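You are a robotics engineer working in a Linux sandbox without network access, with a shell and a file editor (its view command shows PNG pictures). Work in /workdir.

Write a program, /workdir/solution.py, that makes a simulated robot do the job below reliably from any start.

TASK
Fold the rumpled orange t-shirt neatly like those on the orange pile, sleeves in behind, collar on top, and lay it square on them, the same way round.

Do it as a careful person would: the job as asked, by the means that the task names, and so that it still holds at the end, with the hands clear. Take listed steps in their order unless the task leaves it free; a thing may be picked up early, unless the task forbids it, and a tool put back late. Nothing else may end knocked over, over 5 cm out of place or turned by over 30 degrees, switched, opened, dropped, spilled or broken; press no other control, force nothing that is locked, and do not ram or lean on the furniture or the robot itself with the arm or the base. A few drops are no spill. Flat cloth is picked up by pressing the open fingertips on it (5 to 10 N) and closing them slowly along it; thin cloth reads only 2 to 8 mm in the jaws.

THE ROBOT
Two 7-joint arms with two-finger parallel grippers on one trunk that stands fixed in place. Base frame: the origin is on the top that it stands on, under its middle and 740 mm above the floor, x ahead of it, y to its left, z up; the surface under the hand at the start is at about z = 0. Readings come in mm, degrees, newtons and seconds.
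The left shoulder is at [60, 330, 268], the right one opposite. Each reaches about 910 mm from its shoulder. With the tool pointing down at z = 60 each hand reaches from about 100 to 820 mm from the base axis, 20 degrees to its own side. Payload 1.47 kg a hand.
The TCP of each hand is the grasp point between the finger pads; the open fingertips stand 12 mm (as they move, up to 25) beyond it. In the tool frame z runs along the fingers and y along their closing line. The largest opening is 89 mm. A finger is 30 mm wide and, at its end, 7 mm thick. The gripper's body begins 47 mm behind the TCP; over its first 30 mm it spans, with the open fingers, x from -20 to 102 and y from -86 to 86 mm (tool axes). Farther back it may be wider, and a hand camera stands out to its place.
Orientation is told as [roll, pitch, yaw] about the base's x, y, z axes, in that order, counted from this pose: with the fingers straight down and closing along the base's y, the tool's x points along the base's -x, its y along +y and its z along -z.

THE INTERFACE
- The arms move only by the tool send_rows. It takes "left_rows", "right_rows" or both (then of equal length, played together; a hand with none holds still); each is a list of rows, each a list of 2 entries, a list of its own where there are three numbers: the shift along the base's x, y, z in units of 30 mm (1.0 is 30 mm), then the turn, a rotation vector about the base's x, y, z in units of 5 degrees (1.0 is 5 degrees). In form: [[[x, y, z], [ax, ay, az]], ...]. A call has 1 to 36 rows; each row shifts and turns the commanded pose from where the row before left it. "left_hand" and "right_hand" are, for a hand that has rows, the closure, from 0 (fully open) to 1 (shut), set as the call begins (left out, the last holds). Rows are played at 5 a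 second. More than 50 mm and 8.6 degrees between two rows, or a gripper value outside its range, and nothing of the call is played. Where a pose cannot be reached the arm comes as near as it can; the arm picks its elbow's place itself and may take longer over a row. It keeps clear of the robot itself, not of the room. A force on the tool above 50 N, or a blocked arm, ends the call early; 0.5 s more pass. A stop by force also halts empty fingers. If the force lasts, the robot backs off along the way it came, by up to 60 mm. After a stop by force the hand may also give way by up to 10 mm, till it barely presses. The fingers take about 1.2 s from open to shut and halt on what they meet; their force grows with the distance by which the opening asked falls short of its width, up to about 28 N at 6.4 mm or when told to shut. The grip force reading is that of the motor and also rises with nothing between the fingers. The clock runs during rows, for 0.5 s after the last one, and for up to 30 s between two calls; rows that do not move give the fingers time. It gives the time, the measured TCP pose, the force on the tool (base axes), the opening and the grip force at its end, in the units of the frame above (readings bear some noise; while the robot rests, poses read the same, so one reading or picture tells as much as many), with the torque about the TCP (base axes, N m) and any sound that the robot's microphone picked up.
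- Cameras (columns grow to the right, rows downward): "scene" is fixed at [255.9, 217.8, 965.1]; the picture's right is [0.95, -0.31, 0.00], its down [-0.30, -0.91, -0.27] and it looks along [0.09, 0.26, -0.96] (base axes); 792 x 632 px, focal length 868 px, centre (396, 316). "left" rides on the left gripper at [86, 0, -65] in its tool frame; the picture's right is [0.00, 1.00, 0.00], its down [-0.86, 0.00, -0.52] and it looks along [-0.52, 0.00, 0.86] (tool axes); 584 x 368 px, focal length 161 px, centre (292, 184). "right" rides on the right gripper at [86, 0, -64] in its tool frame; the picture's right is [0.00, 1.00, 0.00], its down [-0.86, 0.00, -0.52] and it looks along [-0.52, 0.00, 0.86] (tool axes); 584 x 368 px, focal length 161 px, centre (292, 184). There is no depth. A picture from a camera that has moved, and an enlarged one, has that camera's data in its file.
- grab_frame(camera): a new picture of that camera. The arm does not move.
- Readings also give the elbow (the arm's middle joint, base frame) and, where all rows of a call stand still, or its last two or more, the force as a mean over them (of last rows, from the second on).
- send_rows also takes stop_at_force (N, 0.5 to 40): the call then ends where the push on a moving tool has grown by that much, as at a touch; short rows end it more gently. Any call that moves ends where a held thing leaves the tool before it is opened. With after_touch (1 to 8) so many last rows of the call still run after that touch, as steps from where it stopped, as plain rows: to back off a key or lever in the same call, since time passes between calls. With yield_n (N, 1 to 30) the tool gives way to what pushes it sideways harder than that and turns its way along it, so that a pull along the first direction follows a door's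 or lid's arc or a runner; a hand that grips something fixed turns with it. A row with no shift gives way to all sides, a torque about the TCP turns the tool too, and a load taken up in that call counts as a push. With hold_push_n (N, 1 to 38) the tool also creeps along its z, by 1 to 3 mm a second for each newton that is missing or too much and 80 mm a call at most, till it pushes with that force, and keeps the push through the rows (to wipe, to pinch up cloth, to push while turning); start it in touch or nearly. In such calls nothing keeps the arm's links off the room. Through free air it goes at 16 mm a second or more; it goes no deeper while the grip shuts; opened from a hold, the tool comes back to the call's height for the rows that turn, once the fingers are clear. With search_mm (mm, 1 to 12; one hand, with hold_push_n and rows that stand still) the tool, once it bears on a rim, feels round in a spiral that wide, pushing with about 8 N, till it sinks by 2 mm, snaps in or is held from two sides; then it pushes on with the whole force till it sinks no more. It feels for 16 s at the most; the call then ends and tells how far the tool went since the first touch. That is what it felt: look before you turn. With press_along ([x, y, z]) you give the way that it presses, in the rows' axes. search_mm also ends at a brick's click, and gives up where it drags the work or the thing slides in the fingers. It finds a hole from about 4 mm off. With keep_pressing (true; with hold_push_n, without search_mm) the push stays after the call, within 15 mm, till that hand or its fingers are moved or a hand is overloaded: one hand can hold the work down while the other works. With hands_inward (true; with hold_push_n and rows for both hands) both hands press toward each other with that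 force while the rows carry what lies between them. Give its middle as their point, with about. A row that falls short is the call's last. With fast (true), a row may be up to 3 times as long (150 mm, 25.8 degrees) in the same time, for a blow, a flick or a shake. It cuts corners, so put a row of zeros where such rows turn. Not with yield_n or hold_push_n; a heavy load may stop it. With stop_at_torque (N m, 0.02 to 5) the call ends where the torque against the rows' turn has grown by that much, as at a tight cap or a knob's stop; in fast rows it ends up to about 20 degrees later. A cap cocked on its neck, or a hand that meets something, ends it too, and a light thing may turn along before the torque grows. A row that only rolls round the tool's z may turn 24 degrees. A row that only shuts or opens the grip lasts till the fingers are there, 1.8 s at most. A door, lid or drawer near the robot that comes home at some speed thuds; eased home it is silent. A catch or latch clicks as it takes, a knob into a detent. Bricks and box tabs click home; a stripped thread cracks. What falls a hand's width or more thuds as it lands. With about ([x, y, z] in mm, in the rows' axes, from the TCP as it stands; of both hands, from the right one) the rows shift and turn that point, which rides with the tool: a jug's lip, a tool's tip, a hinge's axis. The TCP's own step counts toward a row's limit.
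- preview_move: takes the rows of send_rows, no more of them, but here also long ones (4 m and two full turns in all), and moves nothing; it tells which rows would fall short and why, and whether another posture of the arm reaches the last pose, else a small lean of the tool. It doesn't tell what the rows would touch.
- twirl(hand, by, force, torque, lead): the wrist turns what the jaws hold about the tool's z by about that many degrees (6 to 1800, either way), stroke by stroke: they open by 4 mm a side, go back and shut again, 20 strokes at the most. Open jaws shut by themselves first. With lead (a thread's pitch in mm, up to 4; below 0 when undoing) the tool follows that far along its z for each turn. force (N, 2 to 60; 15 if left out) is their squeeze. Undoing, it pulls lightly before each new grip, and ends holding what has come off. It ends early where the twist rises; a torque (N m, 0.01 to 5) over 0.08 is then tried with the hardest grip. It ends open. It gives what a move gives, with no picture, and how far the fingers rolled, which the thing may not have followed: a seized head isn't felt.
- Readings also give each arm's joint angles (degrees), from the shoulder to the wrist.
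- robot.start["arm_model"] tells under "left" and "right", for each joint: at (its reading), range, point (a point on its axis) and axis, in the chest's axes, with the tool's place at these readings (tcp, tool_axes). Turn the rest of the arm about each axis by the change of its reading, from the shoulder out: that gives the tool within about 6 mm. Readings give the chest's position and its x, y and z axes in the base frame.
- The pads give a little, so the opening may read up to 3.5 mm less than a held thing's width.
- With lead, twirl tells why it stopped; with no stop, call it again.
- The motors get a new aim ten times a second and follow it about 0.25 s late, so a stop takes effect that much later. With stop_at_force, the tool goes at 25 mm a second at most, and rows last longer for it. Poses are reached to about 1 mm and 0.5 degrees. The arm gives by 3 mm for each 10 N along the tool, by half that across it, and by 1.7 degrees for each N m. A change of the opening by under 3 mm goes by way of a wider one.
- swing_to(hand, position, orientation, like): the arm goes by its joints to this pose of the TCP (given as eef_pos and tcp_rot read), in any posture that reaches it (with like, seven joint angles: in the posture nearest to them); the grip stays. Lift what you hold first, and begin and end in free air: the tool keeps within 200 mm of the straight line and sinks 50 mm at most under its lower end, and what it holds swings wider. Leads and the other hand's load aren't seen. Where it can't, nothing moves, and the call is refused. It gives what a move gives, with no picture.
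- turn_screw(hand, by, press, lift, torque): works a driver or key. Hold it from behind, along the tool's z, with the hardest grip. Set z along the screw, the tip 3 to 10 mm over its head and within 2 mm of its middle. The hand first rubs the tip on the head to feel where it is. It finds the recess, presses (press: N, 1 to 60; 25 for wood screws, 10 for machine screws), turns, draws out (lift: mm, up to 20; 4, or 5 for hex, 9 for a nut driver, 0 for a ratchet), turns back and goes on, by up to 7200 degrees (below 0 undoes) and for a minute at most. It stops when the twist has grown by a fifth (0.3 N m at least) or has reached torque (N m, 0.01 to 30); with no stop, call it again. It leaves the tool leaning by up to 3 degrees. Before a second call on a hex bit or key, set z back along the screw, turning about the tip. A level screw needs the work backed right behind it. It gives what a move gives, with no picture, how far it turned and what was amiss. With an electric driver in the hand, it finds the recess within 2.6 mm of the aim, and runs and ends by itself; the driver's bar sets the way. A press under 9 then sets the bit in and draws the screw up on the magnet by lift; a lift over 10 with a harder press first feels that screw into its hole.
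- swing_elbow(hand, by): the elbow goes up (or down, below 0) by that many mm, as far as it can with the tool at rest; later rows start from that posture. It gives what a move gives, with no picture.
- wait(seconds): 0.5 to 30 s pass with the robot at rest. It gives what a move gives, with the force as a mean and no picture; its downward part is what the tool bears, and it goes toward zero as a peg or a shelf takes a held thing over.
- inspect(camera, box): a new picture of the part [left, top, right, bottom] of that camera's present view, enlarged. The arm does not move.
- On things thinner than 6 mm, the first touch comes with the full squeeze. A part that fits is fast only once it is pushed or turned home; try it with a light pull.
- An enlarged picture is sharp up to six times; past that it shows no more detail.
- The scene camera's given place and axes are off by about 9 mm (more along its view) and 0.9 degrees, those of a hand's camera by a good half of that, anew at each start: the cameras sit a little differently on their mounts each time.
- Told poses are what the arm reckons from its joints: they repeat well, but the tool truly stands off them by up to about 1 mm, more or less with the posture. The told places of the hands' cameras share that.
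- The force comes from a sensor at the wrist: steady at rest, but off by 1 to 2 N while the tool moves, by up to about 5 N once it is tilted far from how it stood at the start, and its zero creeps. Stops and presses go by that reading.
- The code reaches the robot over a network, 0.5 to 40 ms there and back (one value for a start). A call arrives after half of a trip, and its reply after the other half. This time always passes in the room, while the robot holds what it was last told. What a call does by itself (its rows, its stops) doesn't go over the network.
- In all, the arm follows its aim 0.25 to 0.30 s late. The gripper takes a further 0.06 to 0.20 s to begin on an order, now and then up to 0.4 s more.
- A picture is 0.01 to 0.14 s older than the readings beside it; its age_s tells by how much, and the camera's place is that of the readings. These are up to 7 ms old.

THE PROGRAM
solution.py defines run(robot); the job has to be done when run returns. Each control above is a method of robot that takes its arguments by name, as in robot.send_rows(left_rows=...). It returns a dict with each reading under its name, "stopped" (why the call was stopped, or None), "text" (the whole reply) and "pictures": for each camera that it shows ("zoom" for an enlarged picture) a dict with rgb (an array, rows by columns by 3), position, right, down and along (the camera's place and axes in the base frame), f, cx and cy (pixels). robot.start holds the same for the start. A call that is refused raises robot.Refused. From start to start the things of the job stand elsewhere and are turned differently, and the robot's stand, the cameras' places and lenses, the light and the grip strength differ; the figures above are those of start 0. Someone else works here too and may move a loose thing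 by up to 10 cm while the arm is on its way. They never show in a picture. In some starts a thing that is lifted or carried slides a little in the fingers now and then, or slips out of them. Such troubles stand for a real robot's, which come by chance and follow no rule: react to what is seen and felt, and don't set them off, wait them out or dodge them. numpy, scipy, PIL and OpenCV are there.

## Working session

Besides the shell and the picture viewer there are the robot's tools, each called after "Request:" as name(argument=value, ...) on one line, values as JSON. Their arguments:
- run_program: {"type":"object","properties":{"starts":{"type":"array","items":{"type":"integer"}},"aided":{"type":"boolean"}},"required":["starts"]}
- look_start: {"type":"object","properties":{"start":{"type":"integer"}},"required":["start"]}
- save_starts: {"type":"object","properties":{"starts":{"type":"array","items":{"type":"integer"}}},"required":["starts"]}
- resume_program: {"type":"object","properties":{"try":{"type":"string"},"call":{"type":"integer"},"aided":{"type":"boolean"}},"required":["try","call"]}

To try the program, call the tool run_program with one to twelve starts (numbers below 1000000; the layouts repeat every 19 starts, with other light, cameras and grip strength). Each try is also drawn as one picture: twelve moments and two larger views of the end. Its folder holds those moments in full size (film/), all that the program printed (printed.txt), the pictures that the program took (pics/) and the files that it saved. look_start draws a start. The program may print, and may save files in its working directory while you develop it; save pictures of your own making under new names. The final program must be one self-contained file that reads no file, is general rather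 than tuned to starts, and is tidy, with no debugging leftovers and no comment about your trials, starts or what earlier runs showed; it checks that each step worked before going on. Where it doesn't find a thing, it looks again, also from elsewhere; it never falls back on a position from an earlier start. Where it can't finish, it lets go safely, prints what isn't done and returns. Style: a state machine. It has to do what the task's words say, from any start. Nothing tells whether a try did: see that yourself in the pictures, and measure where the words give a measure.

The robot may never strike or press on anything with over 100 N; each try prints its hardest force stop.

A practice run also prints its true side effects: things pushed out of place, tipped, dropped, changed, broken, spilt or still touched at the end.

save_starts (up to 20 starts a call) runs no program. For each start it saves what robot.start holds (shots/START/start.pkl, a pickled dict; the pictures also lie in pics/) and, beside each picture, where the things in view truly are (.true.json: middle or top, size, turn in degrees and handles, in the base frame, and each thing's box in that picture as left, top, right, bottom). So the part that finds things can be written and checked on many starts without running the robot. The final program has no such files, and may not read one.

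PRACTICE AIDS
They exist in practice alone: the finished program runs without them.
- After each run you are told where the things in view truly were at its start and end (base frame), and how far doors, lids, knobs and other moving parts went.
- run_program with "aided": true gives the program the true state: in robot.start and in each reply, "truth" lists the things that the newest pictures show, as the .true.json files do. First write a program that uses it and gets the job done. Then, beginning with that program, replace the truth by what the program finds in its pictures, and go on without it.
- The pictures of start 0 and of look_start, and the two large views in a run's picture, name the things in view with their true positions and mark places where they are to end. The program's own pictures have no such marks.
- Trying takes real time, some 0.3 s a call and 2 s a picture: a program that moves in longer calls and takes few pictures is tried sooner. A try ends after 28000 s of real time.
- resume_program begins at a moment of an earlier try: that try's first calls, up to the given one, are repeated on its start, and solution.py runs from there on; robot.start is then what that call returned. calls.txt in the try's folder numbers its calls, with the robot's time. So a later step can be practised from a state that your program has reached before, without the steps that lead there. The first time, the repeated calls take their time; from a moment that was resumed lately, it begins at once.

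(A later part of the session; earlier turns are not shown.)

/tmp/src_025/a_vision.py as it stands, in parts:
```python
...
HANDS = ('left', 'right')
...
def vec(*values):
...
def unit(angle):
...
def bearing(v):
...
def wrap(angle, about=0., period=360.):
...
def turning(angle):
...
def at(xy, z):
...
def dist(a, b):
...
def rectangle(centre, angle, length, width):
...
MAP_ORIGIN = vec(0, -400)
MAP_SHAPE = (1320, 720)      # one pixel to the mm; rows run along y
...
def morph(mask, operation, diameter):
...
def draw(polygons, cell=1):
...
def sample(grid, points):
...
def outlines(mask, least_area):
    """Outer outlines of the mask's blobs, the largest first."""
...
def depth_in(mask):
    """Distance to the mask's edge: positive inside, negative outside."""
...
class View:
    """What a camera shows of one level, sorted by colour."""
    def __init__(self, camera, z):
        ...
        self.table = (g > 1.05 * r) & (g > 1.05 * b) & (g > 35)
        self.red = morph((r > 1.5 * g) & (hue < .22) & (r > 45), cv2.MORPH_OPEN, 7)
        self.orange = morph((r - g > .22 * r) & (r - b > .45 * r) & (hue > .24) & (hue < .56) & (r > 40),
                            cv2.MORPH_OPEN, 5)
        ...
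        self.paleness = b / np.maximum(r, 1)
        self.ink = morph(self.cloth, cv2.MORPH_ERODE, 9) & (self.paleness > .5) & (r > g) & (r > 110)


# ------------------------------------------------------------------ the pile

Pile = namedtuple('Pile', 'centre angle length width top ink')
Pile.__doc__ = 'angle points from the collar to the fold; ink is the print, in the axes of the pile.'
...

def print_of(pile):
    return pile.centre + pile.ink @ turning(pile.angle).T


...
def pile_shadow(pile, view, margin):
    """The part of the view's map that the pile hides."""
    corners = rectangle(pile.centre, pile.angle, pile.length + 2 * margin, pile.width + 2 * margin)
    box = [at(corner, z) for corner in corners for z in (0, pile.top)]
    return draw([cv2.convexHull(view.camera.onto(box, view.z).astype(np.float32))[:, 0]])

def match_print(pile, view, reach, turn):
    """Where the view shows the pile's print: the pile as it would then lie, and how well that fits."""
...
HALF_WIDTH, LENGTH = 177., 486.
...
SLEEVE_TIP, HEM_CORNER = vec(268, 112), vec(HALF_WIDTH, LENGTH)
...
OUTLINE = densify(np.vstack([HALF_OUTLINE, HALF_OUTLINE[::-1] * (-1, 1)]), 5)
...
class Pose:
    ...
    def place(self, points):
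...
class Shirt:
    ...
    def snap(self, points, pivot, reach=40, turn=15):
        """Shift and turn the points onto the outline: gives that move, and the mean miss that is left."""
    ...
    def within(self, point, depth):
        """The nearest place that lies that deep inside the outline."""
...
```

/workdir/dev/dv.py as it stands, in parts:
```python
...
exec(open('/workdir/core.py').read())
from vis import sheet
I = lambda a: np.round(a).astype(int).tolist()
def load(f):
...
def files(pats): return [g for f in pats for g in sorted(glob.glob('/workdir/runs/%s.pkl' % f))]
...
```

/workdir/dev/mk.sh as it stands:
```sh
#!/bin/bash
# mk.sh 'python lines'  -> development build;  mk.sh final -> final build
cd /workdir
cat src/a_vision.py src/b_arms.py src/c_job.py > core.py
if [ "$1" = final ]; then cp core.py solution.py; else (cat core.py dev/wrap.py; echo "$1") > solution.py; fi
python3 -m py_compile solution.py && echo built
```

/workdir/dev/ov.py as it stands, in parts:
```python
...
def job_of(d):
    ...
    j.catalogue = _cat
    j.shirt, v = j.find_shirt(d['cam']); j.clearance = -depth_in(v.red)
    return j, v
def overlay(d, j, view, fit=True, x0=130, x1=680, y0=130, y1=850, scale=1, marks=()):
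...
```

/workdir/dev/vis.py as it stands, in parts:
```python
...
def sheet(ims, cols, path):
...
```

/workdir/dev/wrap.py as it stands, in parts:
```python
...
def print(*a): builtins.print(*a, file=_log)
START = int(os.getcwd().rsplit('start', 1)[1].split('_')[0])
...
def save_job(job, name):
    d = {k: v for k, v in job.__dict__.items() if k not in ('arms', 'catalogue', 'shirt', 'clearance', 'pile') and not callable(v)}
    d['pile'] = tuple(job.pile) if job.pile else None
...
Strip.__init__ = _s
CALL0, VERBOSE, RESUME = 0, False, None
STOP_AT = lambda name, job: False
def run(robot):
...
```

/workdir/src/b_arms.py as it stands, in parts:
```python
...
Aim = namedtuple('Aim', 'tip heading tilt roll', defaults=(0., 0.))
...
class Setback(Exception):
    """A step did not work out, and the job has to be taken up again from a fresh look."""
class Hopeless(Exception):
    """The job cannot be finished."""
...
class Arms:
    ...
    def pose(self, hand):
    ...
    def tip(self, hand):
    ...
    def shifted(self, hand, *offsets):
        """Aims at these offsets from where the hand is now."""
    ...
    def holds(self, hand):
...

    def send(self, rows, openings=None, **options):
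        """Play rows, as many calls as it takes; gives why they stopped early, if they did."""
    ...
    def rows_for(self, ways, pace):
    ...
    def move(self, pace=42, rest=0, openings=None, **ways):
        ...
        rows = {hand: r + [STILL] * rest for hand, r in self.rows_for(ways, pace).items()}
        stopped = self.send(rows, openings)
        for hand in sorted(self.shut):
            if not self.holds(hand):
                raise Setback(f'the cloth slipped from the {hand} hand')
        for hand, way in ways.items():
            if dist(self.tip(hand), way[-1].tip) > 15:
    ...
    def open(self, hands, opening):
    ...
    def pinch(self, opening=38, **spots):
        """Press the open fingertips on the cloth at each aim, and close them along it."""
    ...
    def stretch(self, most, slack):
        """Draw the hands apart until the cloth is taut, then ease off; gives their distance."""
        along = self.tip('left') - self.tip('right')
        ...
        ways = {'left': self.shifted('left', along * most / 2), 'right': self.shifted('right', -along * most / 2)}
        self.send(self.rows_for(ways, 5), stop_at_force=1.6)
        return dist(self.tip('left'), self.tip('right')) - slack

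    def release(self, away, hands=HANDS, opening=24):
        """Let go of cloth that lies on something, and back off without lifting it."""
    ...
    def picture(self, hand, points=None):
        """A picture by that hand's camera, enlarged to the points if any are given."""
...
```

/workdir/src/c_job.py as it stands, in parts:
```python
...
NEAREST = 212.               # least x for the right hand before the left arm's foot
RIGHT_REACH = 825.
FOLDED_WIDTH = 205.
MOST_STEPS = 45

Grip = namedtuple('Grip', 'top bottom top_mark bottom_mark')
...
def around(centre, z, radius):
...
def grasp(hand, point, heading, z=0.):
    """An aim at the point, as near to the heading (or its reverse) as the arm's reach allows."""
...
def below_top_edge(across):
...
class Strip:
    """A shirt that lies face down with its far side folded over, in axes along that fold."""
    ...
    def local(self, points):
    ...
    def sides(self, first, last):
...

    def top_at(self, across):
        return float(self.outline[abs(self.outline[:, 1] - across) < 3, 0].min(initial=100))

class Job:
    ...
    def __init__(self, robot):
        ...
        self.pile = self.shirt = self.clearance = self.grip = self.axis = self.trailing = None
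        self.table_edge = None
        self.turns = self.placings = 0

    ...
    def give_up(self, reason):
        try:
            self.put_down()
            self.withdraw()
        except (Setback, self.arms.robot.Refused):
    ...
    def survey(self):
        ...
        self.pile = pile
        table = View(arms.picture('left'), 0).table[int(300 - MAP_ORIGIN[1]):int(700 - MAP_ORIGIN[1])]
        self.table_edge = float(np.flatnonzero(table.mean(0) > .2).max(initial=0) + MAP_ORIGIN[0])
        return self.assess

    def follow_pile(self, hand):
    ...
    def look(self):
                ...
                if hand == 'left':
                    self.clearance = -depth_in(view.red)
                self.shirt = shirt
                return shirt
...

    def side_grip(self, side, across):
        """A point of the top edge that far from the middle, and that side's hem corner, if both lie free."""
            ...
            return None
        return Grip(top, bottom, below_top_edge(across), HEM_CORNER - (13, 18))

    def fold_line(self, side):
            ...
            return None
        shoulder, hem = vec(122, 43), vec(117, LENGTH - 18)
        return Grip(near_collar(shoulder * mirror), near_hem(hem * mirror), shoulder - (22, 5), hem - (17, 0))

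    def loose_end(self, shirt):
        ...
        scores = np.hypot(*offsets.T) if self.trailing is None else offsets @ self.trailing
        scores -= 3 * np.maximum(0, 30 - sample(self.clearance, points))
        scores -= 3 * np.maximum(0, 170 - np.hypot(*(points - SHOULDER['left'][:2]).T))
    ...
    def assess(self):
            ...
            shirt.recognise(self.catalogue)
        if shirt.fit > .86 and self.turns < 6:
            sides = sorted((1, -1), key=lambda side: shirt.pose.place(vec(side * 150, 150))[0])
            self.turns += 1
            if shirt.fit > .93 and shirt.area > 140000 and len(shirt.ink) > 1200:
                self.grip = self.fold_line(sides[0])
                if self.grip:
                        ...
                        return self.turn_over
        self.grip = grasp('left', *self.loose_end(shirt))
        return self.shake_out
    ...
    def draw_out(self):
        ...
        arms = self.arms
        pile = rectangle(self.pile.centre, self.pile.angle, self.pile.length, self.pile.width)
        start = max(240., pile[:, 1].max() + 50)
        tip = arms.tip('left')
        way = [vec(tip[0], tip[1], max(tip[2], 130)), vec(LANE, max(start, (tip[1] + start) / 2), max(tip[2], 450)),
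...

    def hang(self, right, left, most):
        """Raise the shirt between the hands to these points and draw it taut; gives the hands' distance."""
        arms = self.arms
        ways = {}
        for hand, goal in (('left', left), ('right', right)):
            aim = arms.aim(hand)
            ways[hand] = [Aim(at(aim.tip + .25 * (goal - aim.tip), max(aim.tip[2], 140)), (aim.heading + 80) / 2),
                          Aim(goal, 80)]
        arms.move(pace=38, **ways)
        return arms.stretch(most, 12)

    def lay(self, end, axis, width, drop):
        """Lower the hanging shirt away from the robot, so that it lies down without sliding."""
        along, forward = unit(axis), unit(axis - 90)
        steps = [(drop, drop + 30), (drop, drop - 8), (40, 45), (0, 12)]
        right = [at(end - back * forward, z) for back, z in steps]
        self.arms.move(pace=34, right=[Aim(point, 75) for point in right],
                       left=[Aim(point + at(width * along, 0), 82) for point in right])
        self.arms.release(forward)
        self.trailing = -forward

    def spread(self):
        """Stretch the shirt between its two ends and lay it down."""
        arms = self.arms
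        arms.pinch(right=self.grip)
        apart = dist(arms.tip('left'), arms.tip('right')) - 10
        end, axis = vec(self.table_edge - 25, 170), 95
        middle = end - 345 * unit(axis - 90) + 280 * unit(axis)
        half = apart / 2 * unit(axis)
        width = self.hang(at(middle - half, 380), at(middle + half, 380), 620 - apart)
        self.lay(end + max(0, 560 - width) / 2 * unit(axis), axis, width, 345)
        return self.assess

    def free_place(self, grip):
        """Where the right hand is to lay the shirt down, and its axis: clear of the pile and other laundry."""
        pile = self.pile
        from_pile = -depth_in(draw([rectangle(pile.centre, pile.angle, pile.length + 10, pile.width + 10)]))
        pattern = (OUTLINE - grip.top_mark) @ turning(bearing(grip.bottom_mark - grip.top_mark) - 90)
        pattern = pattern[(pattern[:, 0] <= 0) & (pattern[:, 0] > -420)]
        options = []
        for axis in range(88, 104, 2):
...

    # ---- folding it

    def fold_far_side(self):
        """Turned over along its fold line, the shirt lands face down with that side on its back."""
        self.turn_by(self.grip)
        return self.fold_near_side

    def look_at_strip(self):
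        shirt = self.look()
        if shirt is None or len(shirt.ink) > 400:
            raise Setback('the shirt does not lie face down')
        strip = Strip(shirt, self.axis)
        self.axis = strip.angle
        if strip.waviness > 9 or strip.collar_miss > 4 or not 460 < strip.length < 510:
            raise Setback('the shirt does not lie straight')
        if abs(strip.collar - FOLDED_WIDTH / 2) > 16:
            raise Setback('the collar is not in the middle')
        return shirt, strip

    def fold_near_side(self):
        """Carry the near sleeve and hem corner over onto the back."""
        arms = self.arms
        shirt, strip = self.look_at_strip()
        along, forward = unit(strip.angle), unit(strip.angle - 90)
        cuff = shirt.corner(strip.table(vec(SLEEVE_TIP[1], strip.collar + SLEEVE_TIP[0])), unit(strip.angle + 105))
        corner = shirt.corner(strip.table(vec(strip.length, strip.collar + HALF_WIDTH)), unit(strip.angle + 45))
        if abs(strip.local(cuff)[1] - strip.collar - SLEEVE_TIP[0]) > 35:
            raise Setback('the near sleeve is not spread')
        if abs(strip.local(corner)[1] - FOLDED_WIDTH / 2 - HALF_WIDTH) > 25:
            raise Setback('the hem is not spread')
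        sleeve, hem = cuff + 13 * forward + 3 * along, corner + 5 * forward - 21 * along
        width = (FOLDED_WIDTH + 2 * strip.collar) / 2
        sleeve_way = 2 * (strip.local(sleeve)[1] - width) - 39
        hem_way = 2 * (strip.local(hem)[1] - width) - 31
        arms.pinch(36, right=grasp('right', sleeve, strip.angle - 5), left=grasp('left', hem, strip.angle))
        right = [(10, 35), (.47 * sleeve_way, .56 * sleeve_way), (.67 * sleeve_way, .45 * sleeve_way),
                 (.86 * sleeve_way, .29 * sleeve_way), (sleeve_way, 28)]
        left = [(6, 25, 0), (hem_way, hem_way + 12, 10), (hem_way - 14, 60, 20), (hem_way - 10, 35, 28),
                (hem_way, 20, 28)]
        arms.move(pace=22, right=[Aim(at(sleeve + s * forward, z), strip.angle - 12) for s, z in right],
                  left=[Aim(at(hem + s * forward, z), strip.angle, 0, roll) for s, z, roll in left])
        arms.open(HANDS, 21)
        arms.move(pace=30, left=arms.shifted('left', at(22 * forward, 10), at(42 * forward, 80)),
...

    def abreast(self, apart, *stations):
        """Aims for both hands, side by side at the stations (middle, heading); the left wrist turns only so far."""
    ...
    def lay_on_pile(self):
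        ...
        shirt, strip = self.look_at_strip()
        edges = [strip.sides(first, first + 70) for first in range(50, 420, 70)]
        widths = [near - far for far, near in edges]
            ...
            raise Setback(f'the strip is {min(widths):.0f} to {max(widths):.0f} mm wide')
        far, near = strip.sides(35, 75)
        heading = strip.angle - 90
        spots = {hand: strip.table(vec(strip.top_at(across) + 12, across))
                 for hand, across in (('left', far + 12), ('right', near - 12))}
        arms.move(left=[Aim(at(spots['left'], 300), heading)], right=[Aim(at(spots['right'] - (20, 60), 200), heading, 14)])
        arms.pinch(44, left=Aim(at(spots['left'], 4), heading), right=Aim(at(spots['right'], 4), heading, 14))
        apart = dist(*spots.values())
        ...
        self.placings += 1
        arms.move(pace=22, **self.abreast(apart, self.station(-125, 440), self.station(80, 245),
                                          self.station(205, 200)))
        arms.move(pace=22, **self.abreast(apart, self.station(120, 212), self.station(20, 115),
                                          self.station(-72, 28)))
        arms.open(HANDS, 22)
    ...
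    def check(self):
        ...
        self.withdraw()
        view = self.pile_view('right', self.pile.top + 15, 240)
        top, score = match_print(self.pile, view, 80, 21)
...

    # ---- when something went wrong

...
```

View /workdir/pics/b.jpg

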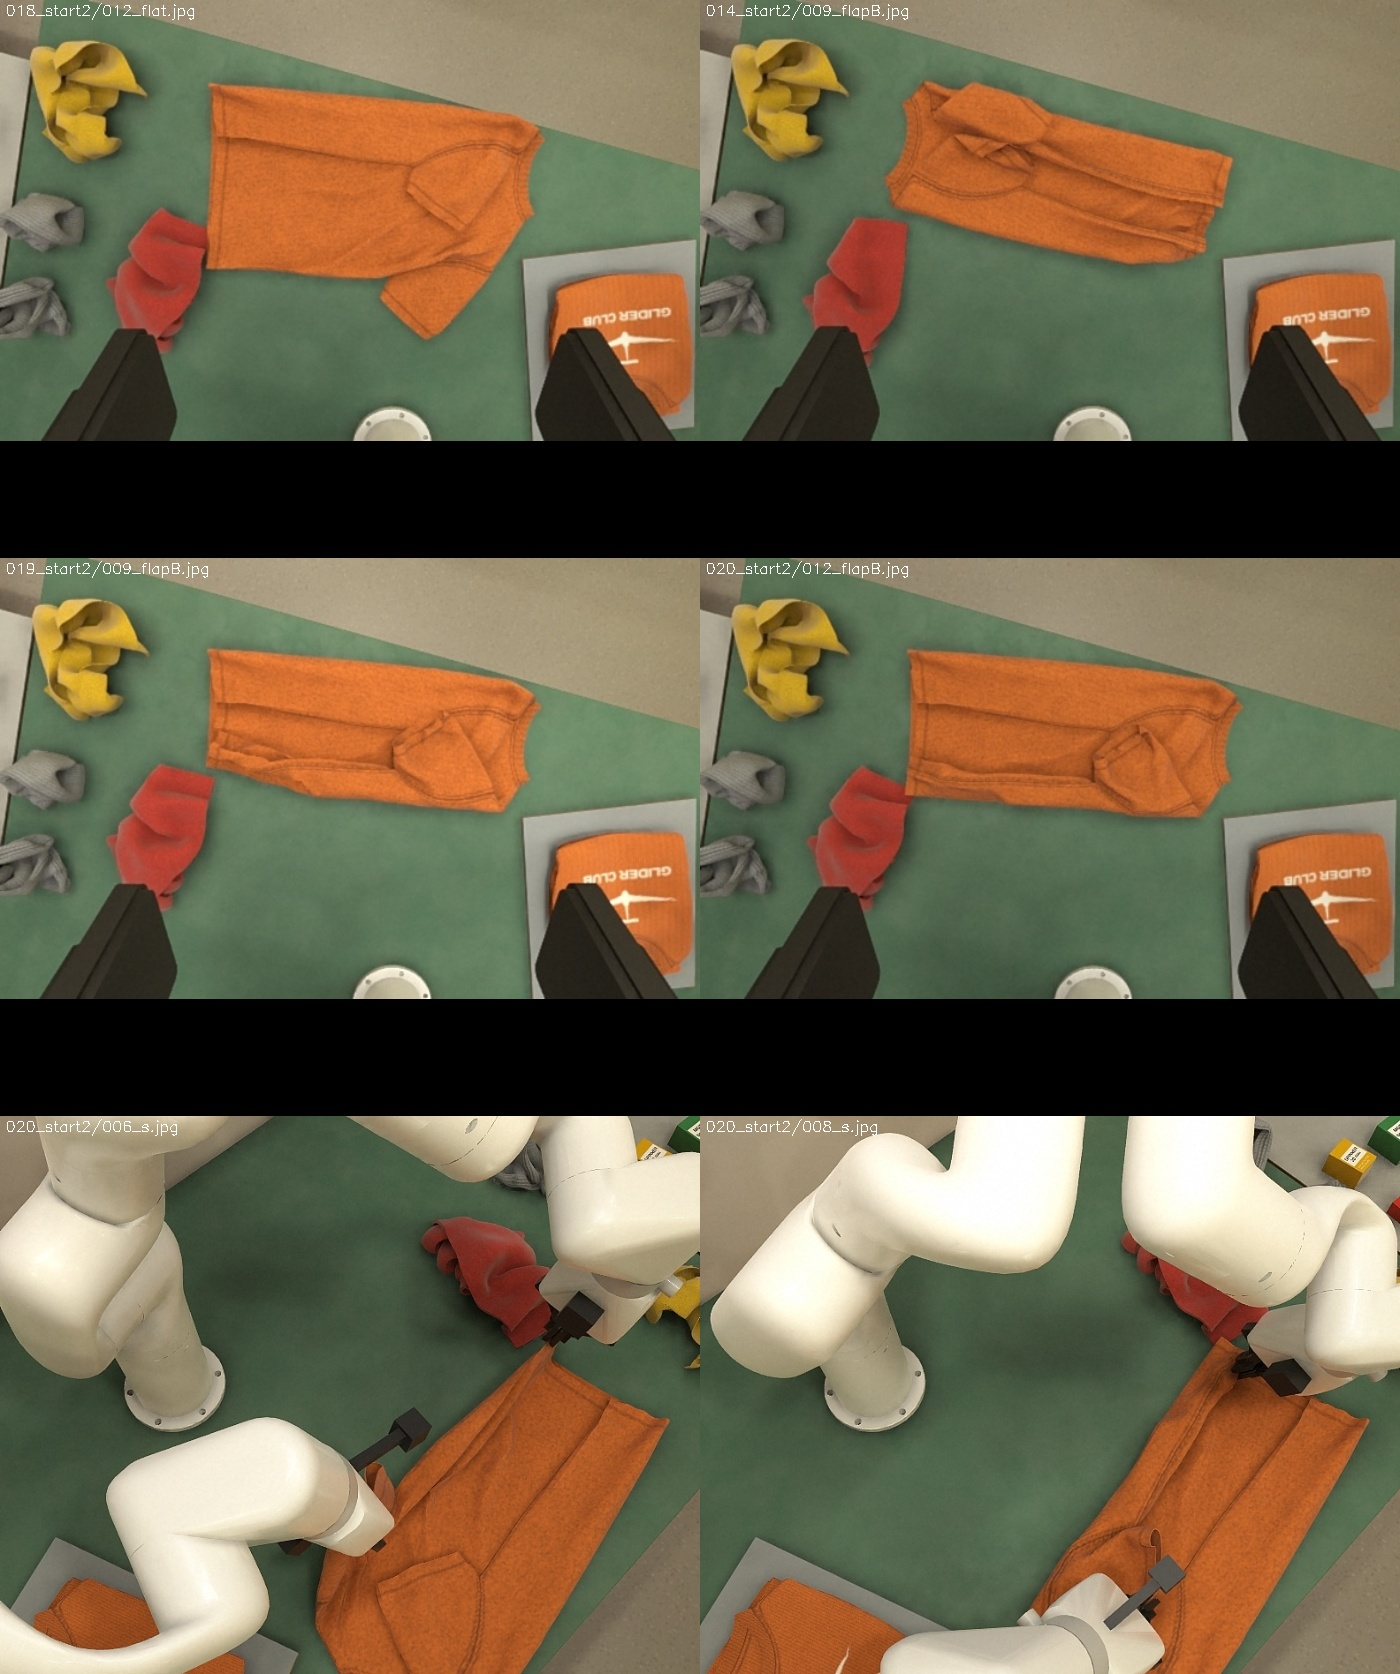

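```bash
cd /workdir; cp -r src /tmp/src_026; python3 - <<'E'
import re
def sub(path, old, new, count=1):
    s = open(path).read()
    assert s.count(old) >= 1, old
    open(path, 'w').write(s.replace(old, new, count))
A, B, C = 'src/a_vision.py', 'src/b_arms.py', 'src/c_job.py'

# vision: anything that is neither table nor shirt
sub(A, """        self.red = morph((r > 1.5 * g) & (hue < .22) & (r > 45), cv2.MORPH_OPEN, 7)
""", "")
sub(A, """        self.ink = morph(self.cloth, cv2.MORPH_ERODE, 9) & (self.paleness > .5) & (r > g) & (r > 110)
""", """        self.ink = morph(self.cloth, cv2.MORPH_ERODE, 9) & (self.paleness > .5) & (r > g) & (r > 110)

    def clutter(self):
        \"\"\"Whatever is neither table nor orange cloth.\"\"\"
        return draw(outlines(morph(self.seen & ~self.table & ~self.cloth, cv2.MORPH_OPEN, 17), 1500), filled=False)
""".replace("draw(outlines(morph(self.seen & ~self.table & ~self.cloth, cv2.MORPH_OPEN, 17), 1500), filled=False)",
            "morph(self.seen & ~self.table & ~self.cloth, cv2.MORPH_OPEN, 21)"))
sub(A, """def print_of(pile):""", """def footprint(pile, end_margin=0., side_margin=0.):
    return rectangle(pile.centre, pile.angle, pile.length + 2 * end_margin, pile.width + 2 * side_margin)


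def print_of(pile):""")
sub(A, """    corners = rectangle(pile.centre, pile.angle, pile.length + 2 * margin, pile.width + 2 * margin)
    box = [at(corner, z) for corner in corners for z in (0, pile.top)]""",
"""    box = [at(corner, z) for corner in footprint(pile, margin, margin) for z in (0, pile.top)]""")

# arms
sub(B, """        stopped = self.send(rows, openings)
        for hand in sorted(self.shut):
            if not self.holds(hand):
                raise Setback(f'the cloth slipped from the {hand} hand')
""", """        stopped = self.send(rows, openings)
        self.check_holds()
""")
sub(B, """    def send(self, rows""", """    def check_holds(self):
        for hand in sorted(self.shut):
            if not self.holds(hand):
                raise Setback(f'the cloth slipped from the {hand} hand')

    def send(self, rows""")
sub(B, """        self.send(self.rows_for(ways, 5), stop_at_force=1.6)
""", """        self.send(self.rows_for(ways, 4), stop_at_force=1.6)
        self.check_holds()
""")
sub(B, '"""Draw the hands apart until the cloth is taut, then ease off; gives their distance."""', '"""Draw the hands apart until the cloth is taut; gives their distance, less the slack."""')

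s = open(C).read()
def between(start, end, new):
    global s
    i = s.index(start); j = s.index(end, i)
    s = s[:i] + new + s[j:]
def rep(old, new):
    global s
    assert old in s, old
    s = s.replace(old, new, 1)

rep("FOLDED_WIDTH = 205.\nMOST_STEPS = 45\n", """BOARD_MARGINS = (45., 34.)   # the pile's board stands out so far at its ends and its sides
FINGER_ROOM = 28.            # a pinch keeps so far from the board and other laundry
FOLDED_WIDTH = 208.
FOLD_LINE = vec((122, 43), (117, LENGTH - 18))      # where the shirt is pinched to fold a side
CREASE = FOLD_LINE - ((22, 5), (17, 0))             # and where that side then bends
CUFF = vec(232, 153)
MOST_TURNS, MOST_PLACINGS, MOST_STEPS = 8, 4, 90
""")
rep("""    def top_at(self, across):
""", """    def near_side(self, shirt, mark, radius):
        \"\"\"Where a point of the pattern lies on the near side, going by the outline round it, and the mean miss.\"\"\"
        points = self.table(np.vstack([mark, OUTLINE[np.hypot(*(OUTLINE - mark).T) < radius]])[:, ::-1] + (0, self.collar))
        move, miss = shirt.snap(points[1:], points[0])
        return move(points[0]), miss

    def top_at(self, across):
""")
rep("""        self.table_edge = None
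""", """        self.table_edge, self.clutter = None, np.zeros(MAP_SHAPE, bool)
""")
rep("""        table = View(arms.picture('left'), 0).table[int(300 - MAP_ORIGIN[1]):int(700 - MAP_ORIGIN[1])]
        self.table_edge = float(np.flatnonzero(table.mean(0) > .2).max(initial=0) + MAP_ORIGIN[0])
        return self.assess
""", """        view = View(arms.picture('left'), 0)
        table = view.table[int(300 - MAP_ORIGIN[1]):int(700 - MAP_ORIGIN[1])]
        self.table_edge = float(np.flatnonzero(table.mean(0) > .2).max(initial=0) + MAP_ORIGIN[0])
        self.map_clutter(view)
        return self.assess

    def map_clutter(self, view):
        \"\"\"Note how far each place is from the board and other things; what the shirt hides stays as it was.\"\"\"
        self.clutter = view.clutter() | self.clutter & ~view.table
        self.clutter[:, int(self.table_edge - 15 - MAP_ORIGIN[0]):] = False
        self.clearance = -depth_in(self.clutter | draw([footprint(self.pile, *BOARD_MARGINS)]))
""")
rep("""                    self.clearance = -depth_in(view.red)
""", """                    self.map_clutter(view)
""")
rep("""    def side_grip(self, side, across):""", """    def cleared(self, grip):
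        \"\"\"The grip, its ends moved toward each other until the fingers have room there.\"\"\"
        steps, moved = np.arange(0, 44, 4.)[:, None], []
        for spot, other, sense in ((grip.top, grip.bottom, 1), (grip.bottom, grip.top, -1)):
            spots = spot + steps * unit(bearing(other - spot))
            free = (sample(self.clearance, spots) >= FINGER_ROOM) & (sample(self.shirt.depth, spots) > 5)
            if not free.any():
                return None
            moved.append((spots[free][0], vec(0, sense * steps[free][0, 0])))
        (top, top_shift), (bottom, bottom_shift) = moved
        return Grip(top, bottom, grip.top_mark + top_shift, grip.bottom_mark + bottom_shift)

    def side_grip(self, side, across):""")
rep("return Grip(top, bottom, below_top_edge(across), HEM_CORNER - (13, 18))", "return self.cleared(Grip(top, bottom, below_top_edge(across), HEM_CORNER - (13, 18)))")
rep("""        shoulder, hem = vec(122, 43), vec(117, LENGTH - 18)
        return Grip(near_collar(shoulder * mirror), near_hem(hem * mirror), shoulder - (22, 5), hem - (17, 0))
""", """        shoulder, hem = FOLD_LINE * mirror
        return self.cleared(Grip(near_collar(shoulder), near_hem(hem), *CREASE))
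""")
rep("scores -= 3 * np.maximum(0, 30 - sample(self.clearance, points))", "scores -= 3 * np.maximum(0, FINGER_ROOM - sample(self.clearance, points))")
between("        if shirt.fit > .86 and self.turns < 6:", "        self.grip = grasp('left', *self.loose_end(shirt))", """        if shirt.fit > .86 and self.turns < MOST_TURNS:
            near, far = sorted((1, -1), key=lambda side: shirt.pose.place(vec(side * 150, 150))[0])
            face_up = len(shirt.ink) > 1200
            self.turns += 1
            if face_up and shirt.fit > .93 and shirt.area > 140000:
                self.grip = self.fold_line(near)
                if self.grip:
                    return self.fold_far_side
            for across in (142, 175, 210, 245):
                for side in (far, near) if face_up and self.turns % 3 else (near, far):
                    self.grip = self.side_grip(side, across)
                    if self.grip:
                        return self.turn_over
""")
rep("""        pile = rectangle(self.pile.centre, self.pile.angle, self.pile.length, self.pile.width)
        start = max(240., pile[:, 1].max() + 50)
""", """        start = max(240., footprint(self.pile)[:, 1].max() + 50)
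""")
between("    def hang(self, right, left, most):", "    # ---- folding it", '''    def hang(self, right, left, most):
        """Raise the shirt between the hands to these points and draw it taut; gives the width to hold it at."""
        arms = self.arms
        ways = {}
        for hand, goal in (('left', left), ('right', right)):
            aim = arms.aim(hand)
            ways[hand] = [Aim(at(aim.tip + .25 * (goal - aim.tip), max(aim.tip[2], 140)), (aim.heading + 80) / 2),
                          Aim(goal, 80)]
        arms.move(pace=38, **ways)
        return arms.stretch(most, 9)

    def lay(self, end, axis, width, travel, hanging):
        """Lower the hanging shirt away from the robot, so that its lowest tip trails and the rest does not slide."""
        along, forward = unit(axis), unit(axis - 90)
        steps = [(travel, hanging + 6), (travel - 32, hanging - 24), (40, 45), (0, 12)]
        right = [at(end - back * forward, z) for back, z in steps]
        self.arms.move(pace=34, right=[Aim(point, 75) for point in right],
                       left=[Aim(point + at(width * along, 0), 82) for point in right])
        self.arms.release(forward)
        self.trailing = -forward

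    def spread(self):
        """Stretch the shirt between its two ends and lay it down."""
        arms = self.arms
        arms.pinch(right=self.grip)
        apart = dist(arms.tip('left'), arms.tip('right')) - 10
        axis, far = 97, self.table_edge - 25
        end = vec(far, max(110, max(y - .6 * (far - x) + 50 for x, y in footprint(self.pile))))
        middle = end - 345 * unit(axis - 90) + 235 * unit(axis)
        half = apart / 2 * unit(axis)
        width = self.hang(at(middle - half, 380), at(middle + half, 380), 620 - apart)
        self.lay(end, axis, width, 345, 360)
        return self.assess

    def free_place(self, grip, next_marks):
        """Where the right hand is to lay the shirt down, and its axis, so that the marks can be pinched next."""
        to_line = turning(bearing(grip.bottom_mark - grip.top_mark) - 90)
        outline, marks = ((points - grip.top_mark) @ to_line * (.92, 1) - (0, 6)
                          for points in (OUTLINE[OUTLINE[:, 0] < grip.top_mark[0]], next_marks))
        options = []
        for axis in range(88, 108, 2):
            for y in range(230, 330, 4):
                end = vec(self.table_edge - 25 + min(0, axis - 90) * 8, y)
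                lying, pinched = (sample(self.clearance, end + points @ turning(axis - 90).T)
                                  for points in (outline, marks))
                cost = ((np.maximum(0, FINGER_ROOM + 14 - pinched) ** 2).sum() + .3 * max(0, 10 - lying.min()) ** 2
                        + (axis - 94) ** 2 + y / 10)
                options.append((cost, axis, end))
        return min(options, key=lambda option: option[0])[1:]

    def turn_by(self, grip, next_marks):
        """Take shoulder and hem, let the shirt hang from them, and lay it down away from the robot."""
        arms = self.arms
        heading, length = bearing(grip.bottom - grip.top), dist(grip.top_mark, grip.bottom_mark)
        apart = min(dist(grip.top, grip.bottom), length) - 15
        arms.pinch(right=grasp('right', grip.top, heading), left=grasp('left', grip.bottom, heading))
        if heading < 45:     # the left hand first carries the hem round, over the right arm
            apart = max(apart, .8 * length)
            turns = np.linspace(heading, 50, 4)
            arms.move(pace=38, right=arms.shifted('right', *[vec(20 * k, -10 * k, 20 * k + 10) for k in range(4)]),
                      left=[Aim(at(grip.top + (.8 * length - 10) * unit(turn), 130), turn) for turn in turns])
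        self.axis, end = self.free_place(grip, next_marks)
        along, forward = unit(self.axis), unit(self.axis - 90)
        travel = min(365., (end[0] - NEAREST) / forward[0])
        middle = end - travel * forward + length / 2 * along
        width = self.hang(at(middle - apart / 2 * along, 410), at(middle + apart / 2 * along, 410), length + 70 - apart)
        self.lay(end, self.axis, width, travel, min(404, grip.top_mark[0] + 280))

    def turn_over(self):
        self.turn_by(self.grip, FOLD_LINE * (-1, 1))
        return self.assess

''')
between("    def fold_far_side(self):", "    def abreast(", '''    def fold_far_side(self):
        """Turned over along its fold line, the shirt lands face down with that side on its back."""
        self.turn_by(self.grip, vec((90, 36), (-90, 36), (-CUFF[0], CUFF[1]), (-HALF_WIDTH, LENGTH - 21)))
        return self.fold_near_side

    def look_at_strip(self):
        shirt = self.look()
        if shirt is None or len(shirt.ink) > 400:
            raise Setback('the shirt does not lie face down')
        strip = Strip(shirt, self.axis)
        self.axis = strip.angle
        if strip.waviness > 9 or strip.collar_miss > 4.5 or not 460 < strip.length < 515:
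            raise Setback('the shirt does not lie straight')
        return shirt, strip

    def fold_near_side(self):
        """Carry the near sleeve and hem corner over onto the back."""
        arms = self.arms
        shirt, strip = self.look_at_strip()
        if abs(strip.collar - FOLDED_WIDTH / 2) > 17:
            raise Setback('the collar would not be in the middle')
        along, forward = unit(strip.angle), unit(strip.angle - 90)
        mark = CUFF if VARIANT[0] else vec(247, 125)
        sleeve, miss = strip.near_side(shirt, mark, 95)
        sleeve = shirt.within(sleeve, 9)
        corner = shirt.corner(strip.table(vec(strip.length, strip.collar + HALF_WIDTH)), unit(strip.angle + 45))
        if miss > 6 or abs(strip.local(sleeve)[1] - strip.collar - mark[0]) > 35:
            raise Setback('the near sleeve is not spread')
        grip = self.cleared(Grip(sleeve, corner + 7 * forward - 21 * along, mark, HEM_CORNER))
        if grip is None or abs(strip.local(corner)[1] - FOLDED_WIDTH / 2 - HALF_WIDTH) > 25:
            raise Setback('the hem does not lie spread and free')
        hem = grip.bottom
        landing = 2 * np.clip(2 * strip.collar, FOLDED_WIDTH - 5, FOLDED_WIDTH + 5) - (strip.collar + mark[0] - 8) + 36
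        way = strip.local(sleeve)[1] - landing
        right = [(10, 35), (.47 * way, .56 * way + 10), (.75 * way, .5 * way + 10), (.92 * way, .3 * way + 5), (way, 28)]
        way = 2 * (strip.local(hem)[1] - FOLDED_WIDTH) - 29
        left = [(6, 25, 0), (way, way + 12, 10), (way - 14, 60, 20), (way - 10, 35, 28), (way, 20, 28)]
        if VARIANT[1]:
            left = [(4, 25, 0), (way - 25, way - 5, 10), (way - 12, way - 20, 30), (way - 10, 48, 44), (way - 3, 26, 44)]
        spot = grasp('right', sleeve, strip.angle - 15)
        arms.pinch(36, right=spot, left=grasp('left', hem, strip.angle))
        arms.move(pace=22, right=[spot._replace(tip=at(sleeve + s * forward, z)) for s, z in right],
                  left=[Aim(at(hem + s * forward, z), strip.angle, 0, roll) for s, z, roll in left])
        arms.open(HANDS, 21)
        arms.move(pace=30, left=arms.shifted('left', at(22 * forward, 10), at(42 * forward, 80)),
                  right=arms.shifted('right', at(24 * forward, 0), at(24 * forward - 15 * along, 70)))
        return self.lay_on_pile

''')
between("        edges = [strip.sides(first", "        far, near = strip.sides(35, 75)", '''        widths = [near - far for far, near in (strip.sides(first, first + 70) for first in range(50, 420, 70))]
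        if max(abs(width - FOLDED_WIDTH) for width in widths) > 22 or abs(strip.collar - widths[0] / 2) > 18:
            print(f'lay_on_pile: the strip is {min(widths):.0f} to {max(widths):.0f} mm wide, or lopsided')
            self.turns += 2
            ends = strip.table(vec((strip.top_at(14) + 20, 14), (strip.length - 20, 14)))
            self.grip = self.cleared(Grip(*ends, *CREASE))
            return self.fold_far_side if self.grip and self.turns < MOST_TURNS else self.assess
''')
rep("""        spots = {hand: strip.table(vec(strip.top_at(across) + 12, across))
                 for hand, across in (('left', far + 12), ('right', near - 12))}
""", """        bite, inset, opening = (20, 16, 54) if VARIANT[2] else (14, 13, 46)
        spots = {hand: strip.table(vec(strip.top_at(across) + bite, across))
                 for hand, across in (('left', far + inset), ('right', near - inset))}
""")
rep("arms.pinch(44, left=", "arms.pinch(opening, left=")
rep("""self.station(80, 245),
                                          self.station(205, 200)))""", """self.station(80, 245),
                                          self.station(245, 200)))""")
rep("self.station(-72, 28)))", "self.station(-87 + bite, 28)))")
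between('''        view = self.pile_view('right', self.pile.top + 15, 240)''', "    # ---- when something", '''        faults = self.faults(self.arms.picture('right', around(self.pile.centre, self.pile.top, 240)))
        if not faults:
            return None
        if self.placings >= MOST_PLACINGS:
            raise Hopeless(' and '.join(faults))
        print('check:', ' and '.join(faults))
        return self.take_from_pile

    def faults(self, camera):
        """What is amiss with the shirt on the pile."""
        pile = self.pile
        top, score = match_print(pile, View(camera, pile.top + 22), 60, 15)
        if score < .7:
            return ['the print does not show smooth on top']
        outline = max(outlines(View(camera, pile.top + 12).cloth, 0), key=lambda found: draw([found]).sum())
        on_pile, on_shirt = ((outline - p.centre) @ turning(p.angle) for p in (pile, top))
        shift = (top.centre - pile.centre) @ turning(pile.angle)
        beyond_pile = (abs(on_pile) - (pile.length / 2, pile.width / 2)).max(1)
        beyond_shirt = np.maximum(-on_shirt[:, 0] - pile.length / 2, abs(on_shirt[:, 1]) - FOLDED_WIDTH / 2)
        print('   score %.2f shift' % score, np.round(shift), 'turn %.1f' % (top.angle - pile.angle), 'beyond pile %.0f shirt %.0f' % (beyond_pile.max(), beyond_shirt[beyond_pile > 5].max(initial=0)))
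        return [fault for fault, found in (
            ('it lies off the pile', abs(shift).max() > 17 or beyond_pile.max() > 27),
            ('it lies askew', abs(top.angle - pile.angle) > 6),
            ('something sticks out', (beyond_shirt[beyond_pile > 5] > 15).any())) if found]

''')
rep("""        self.put_down()
        return self.assess if""", """        self.turns += 1
        self.put_down()
        return self.assess if""")
open(C, 'w').write(s)
E
sed -i 's/self.turns += 1$/self.turns += 1/' src/c_job.py
python3 - <<'E'
s=open('/workdir/dev/wrap.py').read()
s=s.replace("if k not in ('arms', 'catalogue', 'shirt', 'clearance', 'pile')","if k not in ('arms', 'catalogue', 'shirt', 'clearance', 'pile')")
s=s.replace("CALL0, VERBOSE, RESUME = 0, False, None","CALL0, VERBOSE, RESUME = 0, False, None\nVARIANT = [START & 1, START >> 1 & 1, START >> 2 & 1]")
open('/workdir/dev/wrap.py','w').write(s)
s=open('/workdir/dev/ov.py').read()
s=s.replace("j.clearance = -depth_in(v.red)","j.clutter = np.zeros(MAP_SHAPE, bool); j.map_clutter(v)")
open('/workdir/dev/ov.py','w').write(s)
s=open('/workdir/dev/dv.py').read()
s=s.replace("from vis import sheet","from vis import sheet\nVARIANT = [1, 1, 1]")
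open('/workdir/dev/dv.py','w').write(s)
E
dev/mk.sh ""; cd dev; cat mock.py m3.py land.py
```

```text
built
from dv import *
import json
class Mock:
    class Refused(Exception): pass
    def __init__(s, k):
        s.start = pickle.load(open('/workdir/shots/%d/start.pkl' % k, 'rb'))
        s.L = {h: Linkage(s.start['arm_model'][h], s.start['chest position']) for h in HANDS}
        s.q = {h: np.array(s.start[h + '_joint angles']) for h in HANDS}
        s.p = {h: vec(*s.start[h + '_eef_pos']) for h in HANDS}
        s.R = {h: Rotation.from_euler('xyz', s.start[h + '_tcp_rot'], degrees=True) for h in HANDS}
        s.w = dict.fromkeys(HANDS, 89.); s.t = 0; s.verbose = True; s.worst = {}
    def note(s, k, v): s.worst[k] = min(s.worst.get(k, 1e9), round(float(v)))
    def reply(s, stop=None):
        r = {'stopped': stop, 'clock': s.t}
        for h in HANDS:
            r.update({h + '_eef_pos': s.p[h].tolist(), h + '_tcp_rot': s.R[h].as_euler('xyz', degrees=True).tolist(), h + '_gripper_width': s.w[h], h + '_joint angles': s.q[h].tolist()})
        return r
    def links(s, h):
        P = s.L[h].posed(s.q[h])[1]; R = s.R[h].as_matrix() * (-1, 1, -1); p = s.p[h]
        seg = [(SHOULDER[h] - (0, 0, 268), P[1], 50), (P[1], P[3], 50), (P[3], P[5], 42), (P[5], p - 247 * R[:, 2], 42), (p - 247 * R[:, 2], p - 90 * R[:, 2], 45), (p + R @ vec(86, 0, -65), p + R @ vec(70, 0, -90), 22), (p, p - 60 * R[:, 2], 22)]
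        return np.vstack([np.c_[np.linspace(a, b, 12), [r] * 12] for a, b, r in seg])
    def send_rows(s, **kw):
        hs = [h for h in HANDS if h + '_rows' in kw]; n = len(kw[hs[0] + '_rows']); assert 1 <= n <= 36
        if 'stop_at_force' in kw: n = min(n, 4)
        for i in range(n):
            for h in hs:
                row = kw[h + '_rows'][i]; assert np.linalg.norm(row[0]) * 30 <= 50 and np.linalg.norm(row[1]) * 5 <= 8.6
                for _ in range(2):
                    half = np.array(row) / 2; s.q[h] = s.q[h] + s.L[h].step(s.q[h] + s.L[h].step(s.q[h], half) / 2, half)
                s.p[h] = s.p[h] + np.array(row[0]) * 30; s.R[h] = Rotation.from_rotvec(np.array(row[1]) * 5, degrees=True) * s.R[h]
                P = s.L[h].posed(s.q[h])[1]
                s.note(h[0] + 'ex', P[3][0]); s.note(h[0] + 'reach', 648 - dist(P[1], P[5])); s.note(h[0] + 'j7', 175 - abs(s.q[h][6])); s.note(h[0] + 'j6', 178 - s.q[h][5])
            a, b = s.links('left'), s.links('right')
            s.note('gap', (np.linalg.norm(a[:, None, :3] - b[None, :, :3], axis=2) - a[:, None, 3] - b[None, :, 3]).min())
            s.note('post', min((np.hypot(*c[12:, :2].T) - c[12:, 3] - 45).min() for c in (a, b)))
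        for h in hs:
            if h + '_hand' in kw: s.w[h] = max(4, 89 * (1 - kw[h + '_hand']))
        s.t += n / 5 + .5
        if s.verbose: print('   %5.1f' % s.t, n, *['%s %s ex%d' % (h[0], I(s.p[h]), s.L[h].posed(s.q[h])[1][3][0]) for h in hs])
        return s.reply()
    def swing_elbow(s, hand, by):
        L = s.L[hand]; s.note('swings', s.worst.get('swings', 0) - 1)
        for _ in range(60):
            axes, P = L.posed(s.q[hand]); J = np.vstack([np.cross(axes, P[7] - P[:7]).T / 1000, axes.T]); nul = np.linalg.svd(J)[2][-1]
            z = [L.posed(s.q[hand] + d * nul)[1][3][2] for d in (-1.5, 0, 1.5)]
            if np.argmax(z) == 1: break
            s.q[hand] = s.q[hand] + 1.5 * (np.argmax(z) - 1) * nul
        s.t += 1.2
        return s.reply()
def true_pile(k):
    tr = json.load(open(glob.glob('/workdir/shots/%d/pics/*right.true.json' % k)[0]))['things']
    T = max((t for t in tr if t['name'].startswith('folded')), key=lambda t: t['centre'][2])
    return Pile(vec(*T['centre'][:2]) - (0, 4), T['yaw'] - 91, 221, 196, 50, np.zeros((1, 2)))
def mock_job(k, verbose=False):
    m = Mock(k); m.verbose = verbose; job = Job(m); job.table_edge = 600; job.pile = true_pile(k); job.follow_pile = lambda hand: True
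    job.arms.picture = lambda hand, points=None: job.cam
    return m, job
def old(f): return Camera(pickle.load(open(glob.glob('/workdir/runs/%s.pkl' % f)[0], 'rb'))['pic'])
if __name__ == '__main__':
    for k in map(int, sys.argv[1:]):
        m, job = mock_job(k, len(sys.argv) == 2); print('layout', k, I(job.pile.centre), job.pile.angle)
        for pic, state in (('009_start2/005_diag', 'assess'), ('007_start1/008_laid2', None), ('017_start2/017_flat', None if 0 else 'assess'), ('017_start2/017_flat', None), ('018_start2/012_flat', 'fold_near_side'), ('020_start2/012_flapB', 'lay_on_pile')):
            job.cam = old(pic); st = getattr(job, state) if state else nxt
            if state in ('fold_near_side', 'lay_on_pile'):
                job.look_at_strip = lambda: (lambda sh: (sh, Strip(sh, 97)))(job.look())
            m.worst = {}
            try:
                nxt = st()
                if nxt.__name__ == 'spread': print('  ', st.__name__, m.worst); m.worst = {}; st = nxt; nxt = st()
            except Setback as e: print('   SETBACK', e); job.put_down()
            print('  ', st.__name__, '->', nxt.__name__, m.worst, '%.0fs' % m.t, job.axis)
from mock import *
from ov import job_of
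def gap(m):
    a, b = m.links('left'), m.links('right')
    D = np.linalg.norm(a[:, None, :3] - b[None, :, :3], axis=2) - a[:, None, 3] - b[None, :, 3]
    i, j = np.unravel_index(D.argmin(), D.shape)
    return round(D.min()), int(i // 12), int(j // 12)
for f in files(sys.argv[1:]):
    d = load(f); k = int(d['name'].split('start')[1].split('/')[0]) % 19
    m, job = mock_job(k, False); job.cam = d['cam']; job.pile = d['pile']; job.table_edge = d['edge']; job.trailing = vec(-1, 0)
    st = job.assess(); f0 = m.send_rows
    def g(**kw):
        m.worst = {}; r = f0(**kw); print('   ', I(m.p['left']), I(m.p['right']), I(job.arms.aim('right')[1:]), gap(m), m.worst.get('gap')); return r
    m.send_rows = g; print(d['name']); st()
from ov import *
import re
for dd in sorted(glob.glob('/workdir/runs/%s_start*' % sys.argv[1])):
    L = open(dd + '/log.txt').read().split('\n'); st = None; last = None; rel = None; grip = None
    for i, l in enumerate(L):
        m = re.match(r'== (\w+)', l)
        if m:
            if m[1] in ('turn_over', 'fold_far_side', 'fold_near_side', 'lay_on_pile'): prev = st; st = m[1]
        if l.startswith('   grip [['): grip = eval(l[8:l.rindex(']') + 1])
        m = re.search(r'L (\[.*?\]) F.*? w(2[2-6])\.\d.*R (\[.*?\]) F.*? w2[2-6]', l)
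        if m and eval(m[1])[2] < 45: rel = (st, vec(*eval(m[1])), vec(*eval(m[3])), grip)
        m = re.search(r'picture (\d+_(assess|fold_near_side|lay_on_pile)_left)', l)
        if m:
            d = pickle.load(open(dd + '/' + m[1] + '.pkl', 'rb')); t = [t for t in d['truth'] if t['name'] == 'orange t-shirt']
            if t and (rel or m[2] == 'lay_on_pile'):
                t = t[0]
                if rel and rel[0] in ('turn_over', 'fold_far_side'):
                    ax = bearing(rel[1] - rel[2]); loc = lambda p: I((vec(*p[:2]) - rel[2][:2]) @ turning(ax))
                    print(dd[-9:], m[1][:3], rel[0][:6], rel[3][2], 'R', I(rel[2][:2]), 'ax %.0f w %.0f' % (ax, dist(rel[1][:2], rel[2][:2])), 'top', t['top_z'], 'N', loc(t['neck']), 'H', sorted((loc(p) for p in t['own_corners'][:2]), key=lambda p: p[1]), 'S', sorted((loc(p) for p in t['own_corners'][2:]), key=lambda p: p[1]))
                else: print(dd[-9:], m[1], 'top', t['top_z'], [p[2] for p in t['own_corners']])
            rel = None
```

```bash
cd /workdir; python3 - <<'E'
C='src/c_job.py'
s = open(C).read()
def between(start, end, new):
    global s
    i = s.index(start); j = s.index(end, i)
    s = s[:i] + new + s[j:]
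def rep(old, new):
    global s
    assert old in s, old
    s = s.replace(old, new, 1)
between("    def cleared(self, grip):", "    def side_grip(", '''    def roomy(self, spot, direction):
        """The spot, or the first place a little way on, where the fingers have cloth under them and room."""
        spots = spot + np.arange(0, 44, 4.)[:, None] * unit(direction)
        free = (sample(self.clearance, spots) >= FINGER_ROOM) & (sample(self.shirt.depth, spots) > 4)
        return spots[free][0] if free.any() else None

    def cleared(self, grip):
        """The grip, its ends moved toward each other until the fingers have room there."""
        heading = bearing(grip.bottom - grip.top)
        top, bottom = self.roomy(grip.top, heading), self.roomy(grip.bottom, heading + 180)
        if top is None or bottom is None:
            return None
        return Grip(top, bottom, grip.top_mark + (0, dist(top, grip.top)), grip.bottom_mark - (0, dist(bottom, grip.bottom)))

''')
rep("""        grip = self.cleared(Grip(sleeve, corner + 7 * forward - 21 * along, mark, HEM_CORNER))
        if grip is None or""", """        hem = self.roomy(shirt.within(corner + 5 * forward - 21 * along, 6), strip.angle - 176)
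        if hem is None or""")
rep("        hem = grip.bottom\n", "")
open(C, 'w').write(s)
E
dev/mk.sh ""; cd dev; python3 - <<'E'
from ov import *
ims=[]
fs=[files(['026_start%d/*assess_left'%s])[k] for s,k in ((0,0),(1,1),(2,2),(3,1),(4,2),(5,3),(6,1),(7,2),(8,3),(9,3),(10,2),(12,4))]
for f in fs:
    d=load(f); j,v=job_of(d); im=overlay(d,j,v,x0=60,x1=680,y0=0,y1=900,scale=1)
    m=(j.clearance<=0).T[60:680,400:1300]; im[m]=im[m]//2+np.uint8([120,0,120])
    ims.append(cv2.resize(im,None,fx=.55,fy=.55,interpolation=cv2.INTER_AREA))
sheet(ims,3,'/workdir/pics/b.jpg')
E
```

```text
built
```

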